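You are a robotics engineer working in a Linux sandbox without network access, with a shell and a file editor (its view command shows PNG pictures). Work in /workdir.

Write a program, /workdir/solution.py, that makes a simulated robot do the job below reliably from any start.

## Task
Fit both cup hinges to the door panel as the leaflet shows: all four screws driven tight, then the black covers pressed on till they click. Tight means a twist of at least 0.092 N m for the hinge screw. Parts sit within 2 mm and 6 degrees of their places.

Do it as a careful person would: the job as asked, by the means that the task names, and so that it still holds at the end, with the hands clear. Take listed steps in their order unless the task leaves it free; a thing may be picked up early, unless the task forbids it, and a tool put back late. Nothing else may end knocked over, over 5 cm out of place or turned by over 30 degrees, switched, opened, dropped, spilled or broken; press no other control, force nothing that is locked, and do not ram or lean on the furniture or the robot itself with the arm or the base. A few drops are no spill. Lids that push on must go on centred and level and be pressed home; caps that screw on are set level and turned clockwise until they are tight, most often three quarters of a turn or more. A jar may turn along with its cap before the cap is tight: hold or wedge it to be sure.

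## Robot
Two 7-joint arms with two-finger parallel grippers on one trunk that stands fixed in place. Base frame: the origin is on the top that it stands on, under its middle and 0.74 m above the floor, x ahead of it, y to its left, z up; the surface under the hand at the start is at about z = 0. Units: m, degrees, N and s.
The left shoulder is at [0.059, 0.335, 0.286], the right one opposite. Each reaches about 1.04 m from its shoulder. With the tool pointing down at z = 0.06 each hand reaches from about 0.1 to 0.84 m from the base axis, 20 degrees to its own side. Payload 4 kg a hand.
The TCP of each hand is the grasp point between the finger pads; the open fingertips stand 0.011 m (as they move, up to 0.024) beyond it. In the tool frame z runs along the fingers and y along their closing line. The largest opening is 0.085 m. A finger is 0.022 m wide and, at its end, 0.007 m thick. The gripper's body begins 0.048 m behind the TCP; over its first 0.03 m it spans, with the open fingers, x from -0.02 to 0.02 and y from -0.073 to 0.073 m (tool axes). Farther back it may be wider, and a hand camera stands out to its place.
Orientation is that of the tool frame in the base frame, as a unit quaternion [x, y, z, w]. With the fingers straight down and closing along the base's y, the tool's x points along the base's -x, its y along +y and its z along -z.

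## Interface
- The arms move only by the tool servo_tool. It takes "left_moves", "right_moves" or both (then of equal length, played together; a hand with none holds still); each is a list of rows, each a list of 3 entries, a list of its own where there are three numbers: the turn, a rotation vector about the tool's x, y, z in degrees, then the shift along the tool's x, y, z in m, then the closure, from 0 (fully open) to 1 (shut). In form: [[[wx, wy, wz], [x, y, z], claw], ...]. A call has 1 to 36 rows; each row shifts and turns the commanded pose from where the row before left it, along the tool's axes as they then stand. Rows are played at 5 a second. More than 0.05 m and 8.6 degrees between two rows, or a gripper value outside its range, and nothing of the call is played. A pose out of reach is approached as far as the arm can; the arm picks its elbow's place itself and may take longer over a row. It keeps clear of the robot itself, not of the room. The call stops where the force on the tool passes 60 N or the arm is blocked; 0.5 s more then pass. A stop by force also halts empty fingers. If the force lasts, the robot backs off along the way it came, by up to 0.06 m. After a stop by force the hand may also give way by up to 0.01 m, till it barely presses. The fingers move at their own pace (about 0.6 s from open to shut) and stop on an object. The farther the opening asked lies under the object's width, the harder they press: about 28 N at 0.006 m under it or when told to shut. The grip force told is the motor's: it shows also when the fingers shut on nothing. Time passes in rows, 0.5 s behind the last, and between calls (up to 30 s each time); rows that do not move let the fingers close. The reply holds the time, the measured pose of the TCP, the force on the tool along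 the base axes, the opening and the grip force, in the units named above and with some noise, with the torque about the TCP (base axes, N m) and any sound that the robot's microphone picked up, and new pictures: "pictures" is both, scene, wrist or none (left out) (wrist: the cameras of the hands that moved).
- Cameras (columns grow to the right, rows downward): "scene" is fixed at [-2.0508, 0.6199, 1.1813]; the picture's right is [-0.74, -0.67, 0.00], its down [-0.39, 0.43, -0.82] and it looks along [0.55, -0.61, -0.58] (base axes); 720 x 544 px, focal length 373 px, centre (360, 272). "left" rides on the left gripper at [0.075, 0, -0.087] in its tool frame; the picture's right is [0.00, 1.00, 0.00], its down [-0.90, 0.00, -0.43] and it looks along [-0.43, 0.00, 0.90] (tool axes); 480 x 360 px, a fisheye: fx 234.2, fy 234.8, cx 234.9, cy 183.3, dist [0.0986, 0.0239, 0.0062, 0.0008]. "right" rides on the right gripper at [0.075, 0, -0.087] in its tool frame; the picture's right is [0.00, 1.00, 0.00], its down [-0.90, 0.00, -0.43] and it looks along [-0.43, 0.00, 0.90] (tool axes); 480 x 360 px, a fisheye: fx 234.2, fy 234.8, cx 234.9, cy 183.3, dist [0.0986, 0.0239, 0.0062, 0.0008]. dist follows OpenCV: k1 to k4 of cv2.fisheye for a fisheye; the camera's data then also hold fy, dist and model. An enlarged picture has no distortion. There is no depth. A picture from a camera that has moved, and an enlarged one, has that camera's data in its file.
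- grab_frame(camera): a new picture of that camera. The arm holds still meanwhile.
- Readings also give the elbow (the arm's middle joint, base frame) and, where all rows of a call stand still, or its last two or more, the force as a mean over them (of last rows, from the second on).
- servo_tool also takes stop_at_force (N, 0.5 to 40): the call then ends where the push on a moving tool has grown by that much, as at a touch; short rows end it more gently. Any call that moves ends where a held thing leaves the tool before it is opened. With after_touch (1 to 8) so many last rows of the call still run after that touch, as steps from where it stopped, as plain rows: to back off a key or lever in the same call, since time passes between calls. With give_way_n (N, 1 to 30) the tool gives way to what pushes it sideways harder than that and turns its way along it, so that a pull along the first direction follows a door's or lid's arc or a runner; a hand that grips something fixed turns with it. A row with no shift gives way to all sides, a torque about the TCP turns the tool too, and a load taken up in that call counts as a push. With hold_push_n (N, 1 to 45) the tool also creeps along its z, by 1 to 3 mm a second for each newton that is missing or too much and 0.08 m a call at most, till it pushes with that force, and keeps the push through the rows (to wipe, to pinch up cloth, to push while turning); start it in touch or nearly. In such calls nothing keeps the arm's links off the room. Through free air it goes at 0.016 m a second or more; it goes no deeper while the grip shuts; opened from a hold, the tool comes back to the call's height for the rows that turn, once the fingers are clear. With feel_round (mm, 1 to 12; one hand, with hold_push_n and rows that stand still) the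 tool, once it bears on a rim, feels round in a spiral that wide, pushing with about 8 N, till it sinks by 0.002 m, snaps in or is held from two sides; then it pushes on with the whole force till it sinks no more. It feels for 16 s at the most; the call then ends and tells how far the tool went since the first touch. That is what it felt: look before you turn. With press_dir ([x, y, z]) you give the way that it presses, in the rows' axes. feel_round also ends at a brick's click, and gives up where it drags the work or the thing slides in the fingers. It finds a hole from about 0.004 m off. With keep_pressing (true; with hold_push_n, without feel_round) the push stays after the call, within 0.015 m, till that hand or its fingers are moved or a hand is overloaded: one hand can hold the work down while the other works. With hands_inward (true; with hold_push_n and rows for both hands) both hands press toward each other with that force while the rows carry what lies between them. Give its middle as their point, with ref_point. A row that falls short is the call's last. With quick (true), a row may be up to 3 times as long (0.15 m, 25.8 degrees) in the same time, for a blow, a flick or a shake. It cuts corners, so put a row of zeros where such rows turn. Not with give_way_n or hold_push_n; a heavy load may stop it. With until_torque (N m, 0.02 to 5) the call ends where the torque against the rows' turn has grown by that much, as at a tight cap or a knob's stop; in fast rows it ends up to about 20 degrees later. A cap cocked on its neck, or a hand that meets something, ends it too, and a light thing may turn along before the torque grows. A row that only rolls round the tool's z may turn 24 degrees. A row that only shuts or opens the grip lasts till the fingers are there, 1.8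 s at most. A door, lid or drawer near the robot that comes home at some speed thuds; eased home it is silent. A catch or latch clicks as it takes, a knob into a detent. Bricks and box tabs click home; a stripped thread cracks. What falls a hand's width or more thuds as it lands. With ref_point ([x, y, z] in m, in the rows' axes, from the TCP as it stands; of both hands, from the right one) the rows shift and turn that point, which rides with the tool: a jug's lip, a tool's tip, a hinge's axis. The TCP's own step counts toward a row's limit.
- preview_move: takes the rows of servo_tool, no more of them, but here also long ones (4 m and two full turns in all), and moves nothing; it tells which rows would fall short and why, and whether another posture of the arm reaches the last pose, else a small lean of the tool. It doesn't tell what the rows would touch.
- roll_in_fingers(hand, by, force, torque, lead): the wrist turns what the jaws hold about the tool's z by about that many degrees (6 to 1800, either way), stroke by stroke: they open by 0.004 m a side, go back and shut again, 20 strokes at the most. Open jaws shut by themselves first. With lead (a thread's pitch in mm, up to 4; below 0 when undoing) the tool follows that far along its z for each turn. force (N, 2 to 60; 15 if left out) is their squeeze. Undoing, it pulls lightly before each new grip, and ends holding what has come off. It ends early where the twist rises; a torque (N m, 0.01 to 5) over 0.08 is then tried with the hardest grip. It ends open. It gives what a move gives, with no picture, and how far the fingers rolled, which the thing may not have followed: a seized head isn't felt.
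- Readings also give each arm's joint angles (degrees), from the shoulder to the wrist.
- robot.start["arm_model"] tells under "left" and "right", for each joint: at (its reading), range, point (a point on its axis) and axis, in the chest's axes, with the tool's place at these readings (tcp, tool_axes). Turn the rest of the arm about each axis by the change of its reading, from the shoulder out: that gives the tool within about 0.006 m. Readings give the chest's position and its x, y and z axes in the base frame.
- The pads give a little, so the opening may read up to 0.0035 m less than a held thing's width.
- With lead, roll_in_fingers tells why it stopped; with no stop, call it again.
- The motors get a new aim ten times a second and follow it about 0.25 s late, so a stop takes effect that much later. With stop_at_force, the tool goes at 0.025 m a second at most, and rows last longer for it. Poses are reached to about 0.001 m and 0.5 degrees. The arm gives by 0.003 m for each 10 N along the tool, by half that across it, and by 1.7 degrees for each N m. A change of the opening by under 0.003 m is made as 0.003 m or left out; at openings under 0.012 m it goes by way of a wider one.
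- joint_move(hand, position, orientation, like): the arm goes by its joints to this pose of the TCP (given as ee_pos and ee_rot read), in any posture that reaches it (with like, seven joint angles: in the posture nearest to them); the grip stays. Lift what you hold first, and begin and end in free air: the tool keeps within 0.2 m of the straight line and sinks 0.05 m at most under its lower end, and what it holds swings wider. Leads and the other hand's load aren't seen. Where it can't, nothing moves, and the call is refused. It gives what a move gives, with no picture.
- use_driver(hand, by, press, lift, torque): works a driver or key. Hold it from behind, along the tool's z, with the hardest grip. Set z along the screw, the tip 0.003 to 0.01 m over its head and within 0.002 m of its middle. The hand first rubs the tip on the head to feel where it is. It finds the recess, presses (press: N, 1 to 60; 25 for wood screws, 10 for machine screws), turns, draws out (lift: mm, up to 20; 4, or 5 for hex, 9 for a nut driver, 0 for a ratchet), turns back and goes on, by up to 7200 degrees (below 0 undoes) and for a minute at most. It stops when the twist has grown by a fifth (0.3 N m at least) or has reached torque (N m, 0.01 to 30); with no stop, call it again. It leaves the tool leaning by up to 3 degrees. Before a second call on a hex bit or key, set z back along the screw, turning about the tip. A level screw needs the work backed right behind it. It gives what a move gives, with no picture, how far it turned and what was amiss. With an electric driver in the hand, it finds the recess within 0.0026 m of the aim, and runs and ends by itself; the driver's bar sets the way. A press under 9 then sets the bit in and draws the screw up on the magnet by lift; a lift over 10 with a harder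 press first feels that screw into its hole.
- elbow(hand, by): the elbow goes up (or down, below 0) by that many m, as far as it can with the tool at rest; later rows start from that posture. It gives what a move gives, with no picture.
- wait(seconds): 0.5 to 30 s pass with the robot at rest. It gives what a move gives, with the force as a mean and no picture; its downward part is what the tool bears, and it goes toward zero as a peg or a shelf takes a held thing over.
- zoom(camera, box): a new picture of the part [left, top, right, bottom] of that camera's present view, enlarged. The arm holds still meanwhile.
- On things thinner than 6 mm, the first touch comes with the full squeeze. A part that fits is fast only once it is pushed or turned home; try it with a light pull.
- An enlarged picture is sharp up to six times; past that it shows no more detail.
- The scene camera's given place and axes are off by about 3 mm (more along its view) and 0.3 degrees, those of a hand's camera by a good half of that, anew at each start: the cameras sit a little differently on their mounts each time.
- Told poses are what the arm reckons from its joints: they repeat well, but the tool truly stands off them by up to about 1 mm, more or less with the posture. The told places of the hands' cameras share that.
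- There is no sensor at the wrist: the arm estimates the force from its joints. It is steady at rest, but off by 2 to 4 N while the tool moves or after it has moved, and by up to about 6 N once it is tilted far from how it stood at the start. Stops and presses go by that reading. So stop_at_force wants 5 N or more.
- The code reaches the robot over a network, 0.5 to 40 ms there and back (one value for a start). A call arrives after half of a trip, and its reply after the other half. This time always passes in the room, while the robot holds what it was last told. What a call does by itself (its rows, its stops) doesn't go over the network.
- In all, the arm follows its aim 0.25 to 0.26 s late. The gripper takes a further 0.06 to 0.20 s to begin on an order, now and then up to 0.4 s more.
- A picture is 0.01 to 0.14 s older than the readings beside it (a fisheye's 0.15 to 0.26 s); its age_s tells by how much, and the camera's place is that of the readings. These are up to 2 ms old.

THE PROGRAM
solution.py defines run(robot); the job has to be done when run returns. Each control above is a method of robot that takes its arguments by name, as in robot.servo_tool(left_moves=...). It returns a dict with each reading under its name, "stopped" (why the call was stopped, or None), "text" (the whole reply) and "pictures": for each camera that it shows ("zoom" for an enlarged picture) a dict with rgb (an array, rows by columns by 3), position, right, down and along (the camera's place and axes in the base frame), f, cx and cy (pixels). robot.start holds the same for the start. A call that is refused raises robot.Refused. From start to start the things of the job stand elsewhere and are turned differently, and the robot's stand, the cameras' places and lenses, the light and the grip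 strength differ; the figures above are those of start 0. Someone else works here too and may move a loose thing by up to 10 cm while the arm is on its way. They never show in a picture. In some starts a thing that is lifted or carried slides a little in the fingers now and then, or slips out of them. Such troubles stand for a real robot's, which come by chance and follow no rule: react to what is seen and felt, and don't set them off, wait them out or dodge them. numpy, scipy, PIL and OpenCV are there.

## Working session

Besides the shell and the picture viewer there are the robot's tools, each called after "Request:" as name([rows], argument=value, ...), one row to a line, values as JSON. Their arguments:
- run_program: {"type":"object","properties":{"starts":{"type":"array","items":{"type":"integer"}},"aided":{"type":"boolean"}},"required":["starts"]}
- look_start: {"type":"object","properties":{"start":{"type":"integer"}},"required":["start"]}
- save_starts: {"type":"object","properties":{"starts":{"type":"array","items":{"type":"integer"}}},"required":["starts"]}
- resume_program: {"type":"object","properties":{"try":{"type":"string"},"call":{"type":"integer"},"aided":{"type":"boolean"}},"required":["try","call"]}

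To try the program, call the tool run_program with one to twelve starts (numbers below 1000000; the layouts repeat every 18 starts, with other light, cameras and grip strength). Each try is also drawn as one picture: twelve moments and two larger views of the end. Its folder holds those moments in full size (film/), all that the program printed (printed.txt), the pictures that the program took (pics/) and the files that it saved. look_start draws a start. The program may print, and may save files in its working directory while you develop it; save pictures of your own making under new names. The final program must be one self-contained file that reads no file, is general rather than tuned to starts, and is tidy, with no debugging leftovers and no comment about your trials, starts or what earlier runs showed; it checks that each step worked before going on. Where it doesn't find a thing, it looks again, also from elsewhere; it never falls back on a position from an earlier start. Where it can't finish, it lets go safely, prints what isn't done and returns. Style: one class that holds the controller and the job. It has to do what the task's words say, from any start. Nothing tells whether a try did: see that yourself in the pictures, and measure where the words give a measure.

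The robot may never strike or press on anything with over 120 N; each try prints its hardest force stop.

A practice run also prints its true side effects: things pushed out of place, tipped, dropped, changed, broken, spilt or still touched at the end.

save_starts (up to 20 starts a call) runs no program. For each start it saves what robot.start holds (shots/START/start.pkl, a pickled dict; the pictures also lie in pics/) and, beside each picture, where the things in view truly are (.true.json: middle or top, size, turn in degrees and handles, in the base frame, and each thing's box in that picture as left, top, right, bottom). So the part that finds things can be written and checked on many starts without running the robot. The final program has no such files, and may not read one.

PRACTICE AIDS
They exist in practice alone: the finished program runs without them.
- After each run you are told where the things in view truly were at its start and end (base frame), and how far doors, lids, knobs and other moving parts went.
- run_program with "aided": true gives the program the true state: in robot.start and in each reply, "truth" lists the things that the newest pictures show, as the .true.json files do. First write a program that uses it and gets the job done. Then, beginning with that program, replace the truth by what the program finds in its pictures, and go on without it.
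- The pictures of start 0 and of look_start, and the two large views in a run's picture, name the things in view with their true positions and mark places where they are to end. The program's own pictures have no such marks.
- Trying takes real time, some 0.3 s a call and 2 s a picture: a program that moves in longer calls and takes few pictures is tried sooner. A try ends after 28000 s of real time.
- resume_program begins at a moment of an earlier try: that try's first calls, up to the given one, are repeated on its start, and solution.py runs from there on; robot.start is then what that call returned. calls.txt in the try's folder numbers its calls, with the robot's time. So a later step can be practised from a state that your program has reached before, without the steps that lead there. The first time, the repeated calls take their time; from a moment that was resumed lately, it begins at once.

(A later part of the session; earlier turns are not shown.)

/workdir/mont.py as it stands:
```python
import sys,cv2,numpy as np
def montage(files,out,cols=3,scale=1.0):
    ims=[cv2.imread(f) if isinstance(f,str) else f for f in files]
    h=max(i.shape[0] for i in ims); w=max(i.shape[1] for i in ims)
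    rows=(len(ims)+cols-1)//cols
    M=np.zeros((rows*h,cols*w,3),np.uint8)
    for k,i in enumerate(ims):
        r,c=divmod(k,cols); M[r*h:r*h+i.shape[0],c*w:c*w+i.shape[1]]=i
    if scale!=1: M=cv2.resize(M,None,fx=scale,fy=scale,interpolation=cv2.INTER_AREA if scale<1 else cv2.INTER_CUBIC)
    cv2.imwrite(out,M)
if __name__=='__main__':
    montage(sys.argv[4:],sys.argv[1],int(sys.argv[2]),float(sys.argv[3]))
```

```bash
                           placed(centre + UP * level), 0.25, step, 4)
            frame, score = best_fit(refine(model, guess, views[-1:], blurs=(2, 1)) for guess in guesses)
            if score > sure:
                return frame, views
        raise Trouble(f'the {model.name} was not found')

    def find_panel(self, spots):
        frame, views = self.find(PANEL, spots, PANEL_TOP, 3 * MM, 0.38)
        self.panel = self.panel or self.add(PANEL, frame)
        self.move_panel(frame)
        return views

    def find_furnishings(self, views):
        """Finds what stands round the panel, and frees the room that was unseen until then."""
        centre = self.panel.frame[:3, 3]
        leaflets = [placed(centre + (0.17, 0, 0), yaw, 36.2) for yaw in (-4, 0, 4)]
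        fits = {LEAFLET: sweep(LEAFLET, leaflets, views, (0.1, 0.15, 0)),
                RACK: sweep(RACK, [placed(centre + (0.03, -0.43, 0))], views, (0.12, 0.12, 0)),
                SCREW_BLOCK: sweep(SCREW_BLOCK, [placed(centre - (0.19, 0, 0))], views, (0.07, 0.12, 0)),
                DRIVER: orange_handle(placed(centre + (0.05, 0.22, 0)) @ DRIVER.rest, views, 0.15)}
        if min(score for _, score in fits.values()) < 0.11:
            raise Trouble('not all that stands round the panel was found')
        things = {model: self.add(model, frame) for model, (frame, _) in fits.items()}
        self.driver = things[DRIVER]
        self.block = self.add(BLOCK, footing(DRIVER, self.driver.frame))
        self.add(HAND_TOOLS, self.block.frame)
        self.wall.frame = placed((things[LEAFLET].frame[0, 3] + 0.19, 0, 0))
        self.unseen.frame = placed((0, things[RACK].frame[1, 3] - 0.1, 0))

    def tiles(self, point):
        """Four enlarged pictures that cover the table round a point, with their middles."""
        centres = [np.array([*point[:2] + shift, 0]) for shift in rectangle(0.16, 0.16)]
        return [(self.closeup(centre, 0.105), centre) for centre in centres]

    def support(self, model, point, eye):
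        """Where a part rests, on a cover, the panel or the table, that seems to rest at a point of the table."""
        sight = (eye - point - UP * model.level) / (eye[2] - model.level)
        for thing in self.loose(COVER) * (model is SCREW) + [self.panel]:
            low, high = thing.model.boxes[0]
            spot = point + sight * (thing.frame[2, 3] + high[2])
            if (np.abs(apply(inverse(thing.frame), spot)) < high)[:2].all():
                return spot
        return point

    def on_rim(self, point, margin):
        """Whether a point is at an edge of the panel or at one of its cups."""
        local = apply(inverse(self.panel.frame), point)[:2]
        return (abs((np.abs(local) - PANEL.boxes[0][1][:2]).max()) < margin
                or min(np.linalg.norm(local - cup.seat[:2, 3]) for cup in self.cups) < 0.026 + margin)

    def note(self, model, frame, score, eye, screens, margin):
        """Keeps a sighting of a loose part, unless something known stands there."""
        def near(other, place):
            return np.linalg.norm((apply(place, other.middle) - apply(frame, model.middle))[:2]) < 0.45 * model.size

        point = footing(model, frame)[:3, 3] + UP * model.level
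        if screened(point, eye, boxes_of(screens), margin) or not -0.07 < point[0] < self.wall.frame[0, 3]:
            return
        score *= 0.6 ** sum(kind is model and near(kind, place) for kind, place in self.mirages)
        twins = [thing for thing in self.loose(model) if near(thing.model, thing.frame)]
        if not twins:
            self.add(model, frame, score)
        elif score > twins[0].score:
            vars(twins[0]).update(model=model, frame=frame, score=score)

    def find_parts(self, tiles, hinges):
        """Notes the hinges, of the given models, and the covers and screws that the tiles show."""
        screens = [thing for thing in self.things if thing is not self.panel
                   and not any(thing in self.loose(model) for model in (HINGE, COVER, SCREW))]
        for models in (hinges, [COVER]):
            wanted = 2 - sum(thing.model is models[0] for thing in self.fitted())
            for model, (view, centre) in product(models * (wanted > 0), tiles):
                eye = view.frame[:3, 3]
                for guess in sightings(model, centre, 0, view, 0.1, MM, 5):
                    point = footing(model, guess)[:3, 3]
                    guess = shifted(guess, self.support(model, point, eye) - point)
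                    frame, score = refine(model, guess, [view], blurs=(2, 1), share=1)
                    if score > 0.24:
                        score *= 0.6 if self.on_rim(footing(model, frame)[:3, 3], 0.01) else 1
                        self.note(model, frame, score, eye, screens, -2 * MM)
            for thing in sorted(self.loose(models[0]), key=lambda thing: -thing.score)[wanted:]:
                self.things.remove(thing)
            screens += self.loose(HINGE)
        for view, centre in tiles:
            eye = view.frame[:3, 3]
            for point, strength in specks(view, centre + UP * SCREW.level, 0.11):
                foot = self.support(SCREW, point - UP * SCREW.level, eye)
                doubtful = self.on_rim(foot, 0.006) or screened(point, eye, boxes_of(self.loose(COVER)), 4 * MM)
                self.note(SCREW, placed(foot) @ SCREW.rest, strength * (0.6 if doubtful else 1), eye, screens, 3 * MM)

    def survey_spots(self):
        y, shake = self.panel.frame[1, 3], self.dice.uniform(-0.02, 0.02, 2) * min(self.setbacks, 2)
        return [shake + spot for spot in ((0.42, y + 0.11), (0.12, y + 0.11), (0.12, y - 0.21), (0.42, y - 0.21))]

    def survey(self):
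        views, tiles = self.find_panel([(0.36, y) for y in (0.15, 0.5, -0.2, 0.7, -0.5)]), []
        x, y = self.panel.frame[:2, 3]
        views.append(self.look_over((min(x + 0.05, 0.42), y + 0.24)))
        for spot in self.survey_spots():
            views.append(self.look_over(spot))
            tiles += self.tiles(spot)
        views.append(self.look_over((min(x + 0.03, 0.42), y - 0.4)))
        self.move_panel(refine(PANEL, self.panel.frame, views, blurs=(2, 1), share=0)[0])
        self.find_furnishings(views)
        self.find_parts(tiles, [HINGE])

    def search(self, spots):
        """Looks for loose parts round the spots, from well over whatever may stand there."""
        if self.tool()[2, 3] < 0.15:
            self.feel(0.05)
        tiles = []
        for spot in spots:
            self.look_over(spot)
            tiles += self.tiles(spot)
        self.find_parts(tiles, HINGES)

    def locate(self, thing):
        """Takes a close look at a loose part. Tells whether it is there; if not, it is forgotten."""
        model, middle = thing.model, apply(thing.frame, thing.model.middle)
        view = self.closeup(middle, model.size)
        frame, score = match(model, thing.frame, view, 0.017)
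        if model is SCREW:
            score *= glitter(view, frame) > 0.04
        else:
            sight = (view.frame[:3, 3] - middle) / (view.frame[2, 3] - middle[2])
            askew = best_fit(refine(model, shifted(frame, sight * rise), [view], 'xyzXYZ', blurs=(5, 3, 1.5))
                             for rise in (-0.012, 0, 0.012))
            frame, score = askew if askew[1] > 1.2 * score else (frame, score)
        if score > model.sure:
            vars(thing).update(frame=frame, score=1.0, examined=True)
            return True
        self.mirages.append((model, thing.frame))
        if thing.score > 0.1:
            self.miss(thing, middle)
        else:
            self.things.remove(thing)
        return False

    def locate_driver(self):
        """Takes a close look at the driver's top from over it. Tells whether it is there."""
        view = self.closeup(apply(self.driver.frame, UP * 0.19), DRIVER.size)
        frame, score = match(DRIVER, self.driver.frame, view, 0.02)
        there = score > DRIVER.sure and orange_handle(frame, [view], 0)[1] > 0.15
        if not there:
            frame, _ = orange_handle(self.driver.frame, [self.look_over(self.driver.frame[:3, 3])], 0.13)
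        self.move_block(footing(DRIVER, frame))
        return there

    def locate_panel(self, seat):
        """Corrects the panel's place from a close look at one of its seats."""
        point, parts = seat[:3, 3], [(PANEL, np.eye(4))] + [(thing.model, thing.seat) for thing in self.fitted()]
        wide, near = [self.closeup(apply(self.panel.frame, point), size) for size in (0.09, 0.035)]
        frame, _ = best_shift(joined(parts, point, 0.12), self.panel.frame, grid((0.012, 0.012, 0), 1.5 * MM),
                              [wide], 'xyZ', share=0)
        frame, score = refine(joined(parts, point, 0.03), frame, [near], 'xy', share=0.4)
        if score < 0.25:
            self.find_panel([self.panel.frame[:2, 3] + shift for shift in ((0, 0), (0, 0.1), (0, -0.1))])
            raise Trouble('the panel is not where it was seen')
        self.move_panel(frame)

    def locate_load(self):
        """Finds how the held thing sits in the fingers. Tells whether it is still held well."""
        load, model, tool = self.load, self.load.thing.model, self.tool()
        views = [self.closeup(apply(tool @ load.hold, point), size, self.pads()) for point, size in model.details]
        frame, score = best_shift(model, tool @ load.hold, -UP * np.linspace(-0.4, 1, 71)[:, None] * model.play, views,
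                                  model.freedom, axes=placed(yaw=tool_pose(tool)[3]), share=0)
        load.hold = inverse(tool) @ frame
        return score > model.sure and alike(load.hold, load.grasp.hold, 0.6 * model.play + MM, 8)

    def locate_screw(self, hole):
        """Tells whether a screw shows in a hole, and notes how deep it is in."""
        seat = self.flange(hole.cup, hole.y)
        view = self.closeup(apply(self.panel.frame @ seat, UP * 8 * MM), 0.018)
        frame, score = best_shift(SCREW, self.panel.frame @ seat @ (STANDING + DRIVEN) / 2, grid((0, 0, 5.5 * MM), 0.5 * MM),
                                  [view], 'xy', others=[(thing.model, thing.frame) for thing in (self.panel, hole.cup.hinge)])
        found = inverse(self.panel.frame @ seat) @ frame
        if score > SCREW.sure and np.linalg.norm(found[:2, 3]) < 2.5 * MM:
            hole.screw = hole.screw or self.add(SCREW, frame)
            self.fix(hole.screw, seat @ found)
        elif hole.screw:
            self.miss(hole.screw, frame[:3, 3])
            hole.screw = None
        return hole.screw is not None

    # ------------------------------------------------------------ taking and setting down

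    def arrivals(self, hand, grasp_, hold, goals, boxes):
        """The options to bring a part, so held, to goals. A goal has the part's frame, a cost,
        and the shifts from there along which the tool comes in."""
        ways = np.array([[shifted(goal.frame @ inverse(hold), shift) for shift in goal.way] for goal in goals])
        spheres = np.vstack([hand_spheres(grasp_.width), hand_spheres(min(grasp_.width + 7 * MM, 0.085))])
        costs = strain(self.arms[hand], ways, spheres, boxes)
        return [(goal, way[0], cost + goal.cost) for goal, way, cost in zip(goals, ways, costs) if cost < np.inf]

    def transfers(self, thing, frame, goals, final):
        """The options to take a thing from a frame and bring it to one of the goals."""
        model, boxes, options = thing.model, self.obstacles(thing), []
        all_boxes = boxes + boxes_of([Item(model=model, frame=frame)])
        for grasp_, hand in product(model.grasps, HANDS):
            if final and not grasp_.final:
                continue
            tool, spread = frame @ grasp_.approach, hand_spheres(grasp_.opening)
            way = np.array([shifted(tool, UP * model.hover * part) for part in (1, 0.5, 0)])
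            cost = strain(self.arms[hand], way[None], np.vstack([spread, hand_spheres(grasp_.width)]), boxes)[0]
            if cost < np.inf:
                laden = np.vstack([hand_spheres(grasp_.width), load_spheres(model, grasp_.hold)])
                options += [Item(hand=hand, thing=thing, grasp=grasp_, goal=goal, cost=grasp_.cost + cost + more,
                                 stops=[(way[0], spread, all_boxes), (entry, laden, boxes)])
                            for goal, entry, more in self.arrivals(hand, grasp_, grasp_.hold, goals(grasp_.hold), boxes)]
        return options

    def rests(self, model, cost=lambda frame: 0.0):
        """Goals that set a part down on a free place of the panel."""
        frames, boxes = [], self.obstacles(self.panel, self.stand)
        for x, y in product((-0.055, -0.01), (-0.09, 0, 0.09)):
            point = apply(self.panel.frame, (x, y, PANEL_TOP))
            if gaps(np.array([[*point, 0.04]]), boxes, 0)[0] > 0:
                frames += [placed(point, yaw) @ model.rest for yaw in range(0, 360, 30)]
        goals = [Item(frame=frame, cost=cost(frame), way=[UP * model.hover, UP * 2 * MM]) for frame in frames]
        return [goal for goal in goals if goal.cost < np.inf]

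    def pick(self, model):
        """The loose part to take next; looks for one if none is known. A screw is too small
        to be sure of from afar."""
        for _ in range(12):
            if self.missed_at:
                self.search([self.missed_at.pop()])
            if not self.loose(model):
                self.search(self.survey_spots())
            if not self.loose(model):
                break
            thing = max(self.loose(model), key=lambda part: part.score)
            if model is not SCREW or thing.examined:
                return thing
            thing.score *= 0.8
            self.look_at(apply(thing.frame, model.middle), (0.16, 0.19, 0.24), 17, range(0, 360, 30))
            if self.locate(thing):
                return thing
        raise Trouble(f'no loose {model.name} was found')

    def fetch(self, model, goals):
        """Takes up a part so that it can be brought to one of the goals. Where it lies badly for
        that, it is first set down on the panel in a better way."""
        for _ in range(4):
            if self.load:
                return
            thing = self.driver if model is DRIVER else self.pick(model)
            option = direct = self.choose([option for option in self.transfers(thing, thing.frame, goals, True)
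                                           if option.cost < 5 + self.setbacks])
            if not direct and model is not DRIVER:
                rests = self.rests(thing.model, lambda frame: min(
                    (option.cost for option in self.transfers(thing, frame, goals, True)), default=np.inf))
                option = rests and self.choose(self.transfers(thing, thing.frame, lambda hold: rests, False))
            if not option:
                thing.score *= 0.5
                break
            if self.take(option) and not direct:
                self.set_down([option.goal])
        if not self.load:
            raise Trouble(f'no way to take the {model.name} was found')

    def take(self, option):
        """Takes up a thing, unless a close look shows that it lies otherwise than was thought."""
        thing, grasp_, model, planned = option.thing, option.grasp, option.thing.model, option.thing.frame
        self.use(option.hand)
        self.grip(min(grasp_.opening, self.reading('opening')))
        self.travel(option.stops[0][0])
        self.grip(grasp_.opening)
        if not (self.locate_driver() if model is DRIVER else self.locate(thing)) or not alike(planned, thing.frame, 0.01, 12):
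            return False
        target = thing.frame @ grasp_.approach
        self.settle(shifted(target, UP * model.hover * (0.4 if model is SCREW else 0.9)), grasp_.spot, MM)
        self.feel(target[2, 3] + 2 * MM - self.tool()[2, 3], step=3 * MM)
        if self.tool()[2, 3] < target[2, 3] + 4 * MM:
            self.settle(target, grasp_.spot, (0.35 if model is SCREW else 0.8) * MM)
            miss = (apply(inverse(self.tool()) @ target, grasp_.spot) - grasp_.spot) * [1, 0, 1]
            self.grip(0)
            if abs(self.reading('opening') - grasp_.width) < 2.5 * MM:
                self.load = Item(thing=thing, grasp=grasp_, hold=shifted(grasp_.hold, miss))
                self.rise(model.hover, 0.008)
                return True
            self.grip(grasp_.opening)
        self.dead_ends.append(option.stops[0][0])
        self.rise(target[2, 3] + model.hover - self.tool()[2, 3])
        raise Trouble(f'the fingers did not get hold of the {model.name}')

    def bring(self, goals):
        """Carries the load to where the way in to the best of the goals begins. Gives that goal."""
        load, boxes, spheres = self.load, self.obstacles(), self.spheres(self.hand)
        option = self.choose([Item(hand=self.hand, goal=goal, cost=cost, stops=[(entry, spheres, boxes)])
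                              for goal, entry, cost in self.arrivals(self.hand, load.grasp, load.hold, goals, boxes)])
        if option is None:
            raise Trouble(f'no way to bring the {load.thing.model.name} was found')
        self.travel(option.stops[0][0])
        return option.goal

    def present(self, model, goals):
        """Fetches a part, brings it to one of the goals and makes sure how it is held. Gives the goal."""
        self.fetch(model, goals)
        goal = self.bring(goals(self.load.hold))
        if not self.locate_load():
            self.put_aside()
            raise Trouble(f'the {model.name} did not sit well in the fingers')
        return goal

    def height_over(self, frame, point=np.zeros(3)):
        return (apply(self.tool() @ self.load.hold, point) - apply(frame, point))[2]

    def hover(self, frame, height, point=np.zeros(3), tolerance=0.25 * MM):
        """Brings the load over a frame and down to a height, with its given point precisely in place.
        After setbacks it aims a little aside. Tells whether it got there without a touch."""
        aside = self.dice.uniform(-1, 1, 3) * [1, 1, 0] * min(self.setbacks, 4) * 0.25 * MM
        target = shifted(frame @ inverse(self.load.hold), aside + UP * height)
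        self.slide(shifted(target, UP * max(self.height_over(frame, point) - height, 0)), 0.012)
        if self.feel(height - self.height_over(frame, point)):
            return False
        self.settle(target, apply(self.load.hold, point), tolerance)
        return True

    def insert(self, frame, height, slack, point=np.zeros(3), force=6):
        """Lowers the load from a height into its frame. If it stops short by more than the slack,
        it is lifted clear again."""
        if self.hover(frame, height, point):
            self.feel(-height - 4 * MM, force, min(height / 6, 2 * MM))
        if self.height_over(frame, point) > slack:
            self.rise(height + 0.01, 4 * MM)
            raise Trouble(f'the {self.load.thing.model.name} did not go in')

    def release(self, spare, height):
        """Opens the fingers by so much and lifts them off. Gives the thing."""
        load, self.load = self.load, None
        load.thing.frame = self.tool() @ load.hold
        self.grip(load.grasp.width + spare)
        self.rise(height, 6 * MM)
        return load.thing

    def set_down(self, goals):
        goal, model = self.bring(goals), self.load.thing.model
        if self.hover(goal.frame, 4 * MM, tolerance=MM):
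            self.feel(-(4.5 if model is SCREW else 8) * MM, 6, MM)
        vars(self.release(0.012, model.hover)).update(frame=goal.frame, examined=False)

    def put_aside(self):
        """Sets the load down on the panel or where it came from; the driver goes into its block."""
        thing = self.load.thing
        if thing is self.driver:
            self.return_driver()
        else:
            self.set_down(self.rests(thing.model) + [Item(frame=thing.frame, cost=2, way=[UP * thing.model.hover, UP * 2 * MM])])

    # ------------------------------------------------------------ the steps of the job

    def fit_hinge(self, cup):
        def goals(hold):
            frame = self.panel.frame @ cup.seat
            aside = (frame @ inverse(hold))[:3, 1] * (0.06 if abs(hold[1, 1]) > 0.7 else 0.045)
            return [Item(frame=frame, cost=0, way=[side * aside + UP * 0.06, UP * 0.06, UP * 0.03, UP * 0]) for side in (-1, 1)]

        self.present(HINGE, goals)
        self.locate_panel(cup.seat @ placed(UP * (PANEL_TOP - CUP_FLOOR)))
        seat = self.panel.frame @ cup.seat
        self.insert(seat, PANEL_TOP - CUP_FLOOR + 3 * MM, 4 * MM, force=8)
        hinge = self.release(0.02, HINGE.hover)
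        view = self.closeup(apply(seat, UP * HINGE.level), HINGE.size)
        frame, score = best_fit(refine(HINGE, turned(seat, yaw) @ LEAN, [view], blurs=(5, 3, 1.5),
                                       others=[(PANEL, self.panel.frame)]) for yaw in (-6, 0, 6))
        hinge.model, hinge.frame = HINGE, frame
        if score < HINGE.sure or not alike(frame, seat @ LEAN, 3 * MM, 1.5 + 0.2 * self.setbacks):
            raise Trouble('the hinge does not sit true in its cup')
        cup.hinge, cup.seat = hinge, turned(cup.seat, wrap(heading(frame[:3, 0]) - heading(seat[:3, 0])))
        self.fix(hinge, cup.seat @ LEAN)

    def stand_screw(self, hole):
        seat = self.flange(hole.cup, hole.y)

        def goals(hold):
            frames = [(turned(self.panel.frame @ seat @ STANDING, yaw), yaw) for yaw in range(-150, 181, 30)]
            return [Item(frame=frame, cost=(yaw / 120) ** 2, yaw=yaw,
                         way=[side * frame[:3, 1] * 0.03 + UP * 0.025, UP * 0.025, UP * 0])
                    for frame, yaw in frames for side in (-1, 1)]

        if hole.tried and not self.load:
            self.look_at(apply(self.panel.frame @ seat, UP * 8 * MM), (0.18, 0.22), 12, range(0, 360, 30), (-30, 30))
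            self.locate_panel(seat)
            hole.tried = self.locate_screw(hole)
            if hole.tried:
                return
        goal = self.present(SCREW, goals)
        entry = self.tool()
        self.locate_panel(seat)
        self.insert(turned(self.panel.frame @ seat @ STANDING, goal.yaw), 4.7 * MM, 1.7 * MM, SCREW_TIP, 5)
        hole.screw, hole.tried = self.release(7 * MM, 0.025), True
        self.slide(entry, 0.012)
        self.fix(hole.screw, seat @ STANDING)
        self.locate_panel(seat)
        if not self.locate_screw(hole):
            raise Trouble('the screw did not stay in its hole')

    def drive_screw(self, hole):
        seat = self.flange(hole.cup, hole.y)

        def goals(hold):
            frames = [turned(self.panel.frame @ hole.screw.seat, yaw) for yaw in range(0, 360, 30)]
            return [Item(frame=frame, cost=0.5 * (1 + (frame @ inverse(hold))[0, 0]),
                         way=[UP * 0.035 - (frame @ inverse(hold))[:3, 0] * 0.018, UP * 0.012, -UP * 0.012])
                    for frame in frames]

        yaw = heading(self.present(DRIVER, goals).frame[:3, 0])
        self.locate_panel(seat)
        if not self.locate_screw(hole):
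            raise Trouble('the screw is no longer in its hole')
        head = apply(hole.screw.frame, UP * 2.1 * MM)
        if not self.hover(placed(head, yaw), 7 * MM, tolerance=0.4 * MM):
            self.rise(0.01)
            raise Trouble('the driver touched something on its way down')
        self.sounds = ''
        self.call('use_driver', hand=self.hand, by=7200, press=12, lift=5, torque=0.13)
        deepest, clicked = self.tool(), 'click' in self.sounds
        self.withdraw()
        self.locate_load()
        if not clicked or (deepest @ self.load.hold)[2, 3] > (self.panel.frame @ seat @ DRIVEN)[2, 3] + 2 * MM:
            raise Trouble('the screw was not driven home')
        hole.tight = True
        self.fix(hole.screw, seat @ DRIVEN)
        self.fix(hole.cup.hinge, hole.cup.seat)

    def withdraw(self):
        """Eases the bit out of the screw, so that it doesn't lift the panel."""
        for _ in range(5):
            self.rise(2 * MM, MM)
        self.rise(0.03, 0.005)

    def return_driver(self):
        home = self.block.frame @ DRIVER.rest
        aside = -(home @ inverse(self.load.hold))[:3, 0] * 0.025
        self.bring([Item(frame=home, cost=0, way=[aside + UP * 0.1, UP * 0.08, UP * 0])])
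        self.locate_load()
        frame, score = match(BLOCK, self.block.frame, self.closeup(apply(self.block.frame, UP * BLOCK.level), BLOCK.size), 0.02)
        if score < BLOCK.sure:
            spots = [self.block.frame[:2, 3] + shift for shift in ((0, 0), (-0.08, 0), (0, -0.08))]
            self.block.frame = self.find(BLOCK, spots, BLOCK.level, 2 * MM, 0.3)[0]
            raise Trouble('the tool block is not where it was seen')
        self.block.frame = frame
        self.insert(frame @ DRIVER.rest, 0.07, 6 * MM)
        self.release(0.03, 0.06)
        self.move_block(frame)

    def fit_cover(self, cup):
        seat = self.flange(cup)

        def goals(hold):
            frame = self.panel.frame @ seat
            back = -frame[:3, 0] * 0.012
            return [Item(frame=turned(frame, yaw), yaw=yaw, cost=0.5 * (1 + (turned(frame, yaw) @ inverse(hold))[0, 0]),
                         way=[back + UP * 0.075, back + UP * 0.02, UP * 0.011, UP * 0]) for yaw in (0, 180)]

        goal = self.present(COVER, goals)
        self.locate_panel(seat)
        frame, self.sounds = turned(self.panel.frame @ seat, goal.yaw), ''
        self.slide(shifted(frame @ inverse(self.load.hold), goal.way[1]), 0.012)
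        if self.hover(frame, 9 * MM):
            self.feel(-0.011, 6, MM)
        while ('snap' not in self.sounds and self.reading('force')[2] < 34
               and -4 * MM < self.height_over(frame) < 4.5 * MM):
            self.rise(-1.5 * MM)
        if 'snap' not in self.sounds:
            self.rise(0.02, 4 * MM)
            raise Trouble('the cover did not click')
        cup.cover = self.release(0.019, 0.075)
        self.fix(cup.cover, seat)

    def wake(self):
        """Lifts both hands clear, parks them, and calibrates their cameras."""
        for self.hand in HANDS:
            x, _, z = self.tool()[:3, 3]
            self.rise(max(0.33 - z, 0), 0.03)
            self.slide(shifted(self.tool(), (min(0.45 - x, 0), 0, 0)), 0.03)
        for self.hand in HANDS[::-1]:
            self.parked = False
            self.park()
            self.calibrate()
        self.awake = True

    def steps_left(self):
        """What remains to do, in its order, as (description, method, arguments)."""
        steps = [] if self.awake else [('get the arms ready', self.wake, ())]
        steps += [] if self.driver else [('find the panel and the parts', self.survey, ())]
        steps += [(f'fit {cup.name}', self.fit_hinge, (cup,)) for cup in self.cups if not cup.hinge]
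        standing = [(f'set {hole.name}', self.stand_screw, (hole,)) for hole in self.holes if not hole.screw]
        driving = [(f'tighten {hole.name}', self.drive_screw, (hole,)) for hole in self.holes if not hole.tight]
        if self.load and self.load.thing is self.driver and (standing or not driving):
            steps.append(('put the driver back', self.return_driver, ()))
        return steps + standing + driving + [(f'press the cover on {cup.name}', self.fit_cover, (cup,))
                                             for cup in self.cups if not cup.cover]

    def start_afresh(self):
        """Puts the load aside and takes the arm back to its plain posture."""
        if self.load:
            self.put_aside()
        self.park()

    def let_go(self):
        """Sets the load down right where it is, by touch, and lifts the hand clear."""
        if self.load:
            self.feel(-self.tool()[2, 3])
            self.release(0.015, 0.08)
        self.park()

    def attempt(self, description, step, arguments=()):
        try:
            step(*arguments)
        except Trouble as trouble:
            print(f'Trying to {description}: {trouble}.')
            return False
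        return True

    def run(self):
        for _ in range(120):
            if not self.steps_left() or self.setbacks > 15:
                break
            if self.attempt(*self.steps_left()[0]):
                self.setbacks, self.dead_ends = 0, []
            else:
                self.setbacks += 1
                if self.setbacks % 4 == 0:
                    self.attempt('start afresh', self.start_afresh)
        if not self.attempt('clear the hands', self.start_afresh):
            self.attempt('let go', self.let_go)
        for description, _, _ in self.steps_left():
            print(f'Not done: {description}.')


def run(robot):
    HingeFitter(robot).run()
E
python - <<'E'
p='src/f_job.py'; s=open(p).read()
s=s.replace("self.hand, self.parked, self.load = HANDS[0], False, None","self.hand, self.awake, self.parked, self.load = HANDS[0], False, False, None")
open(p,'w').write(s)
p='src/a_geometry.py'; s=open(p).read()
s=s.replace('''def between(''','''def alike(first, second, distance, angle):
    """Whether two frames differ by less than a distance and an angle."""
    return max(np.divide(difference(first, second), (distance, angle))) < 1


def between(''')
a=s.index('def tilt('); b=s.index('def tool_frames(')
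s=s[:a]+s[b:]
open(p,'w').write(s)
p='src/d_match.py'; s=open(p).read()
s=s.replace("    shifts = grid(reach, 4 * MM)\n    inside","    shifts = grid((reach, reach, 0), 4 * MM)\n    inside")
open(p,'w').write(s)
p='src/c_shapes.py'; s=open(p).read()
s=s.replace("for x, y in CUPS for dy in HOLES_Y])","for x, y in CUPS for dy in HOLES_Y],\n              name='panel')")
s=s.replace("              rest=np.eye(4), level=0.07,","              name='tool block', rest=np.eye(4), level=0.07,")
open(p,'w').write(s)
E
./build.sh
```

```text
1600 solution.py
```

```bash
cd /workdir && wc -l src/*.py dev/*.py fake.py lib.py
```

```text
   161 src/a_geometry.py
    36 src/b_camera.py
   170 src/c_shapes.py
   243 src/d_match.py
   176 src/e_room.py
   814 src/f_job.py
   117 dev/base.py
    23 dev/e1.py
    18 dev/e10.py
    41 dev/e2.py
    27 dev/e3.py
    25 dev/e4.py
    43 dev/e5.py
    32 dev/e6.py
    40 dev/e7.py
    27 dev/e8.py
    43 dev/e9.py
    72 dev/log.py
    16 dev/p1.py
    70 dev/s1.py
    79 dev/s2.py
    26 dev/x1.py
    12 dev/x2.py
    82 fake.py
    34 lib.py
  2427 total
```

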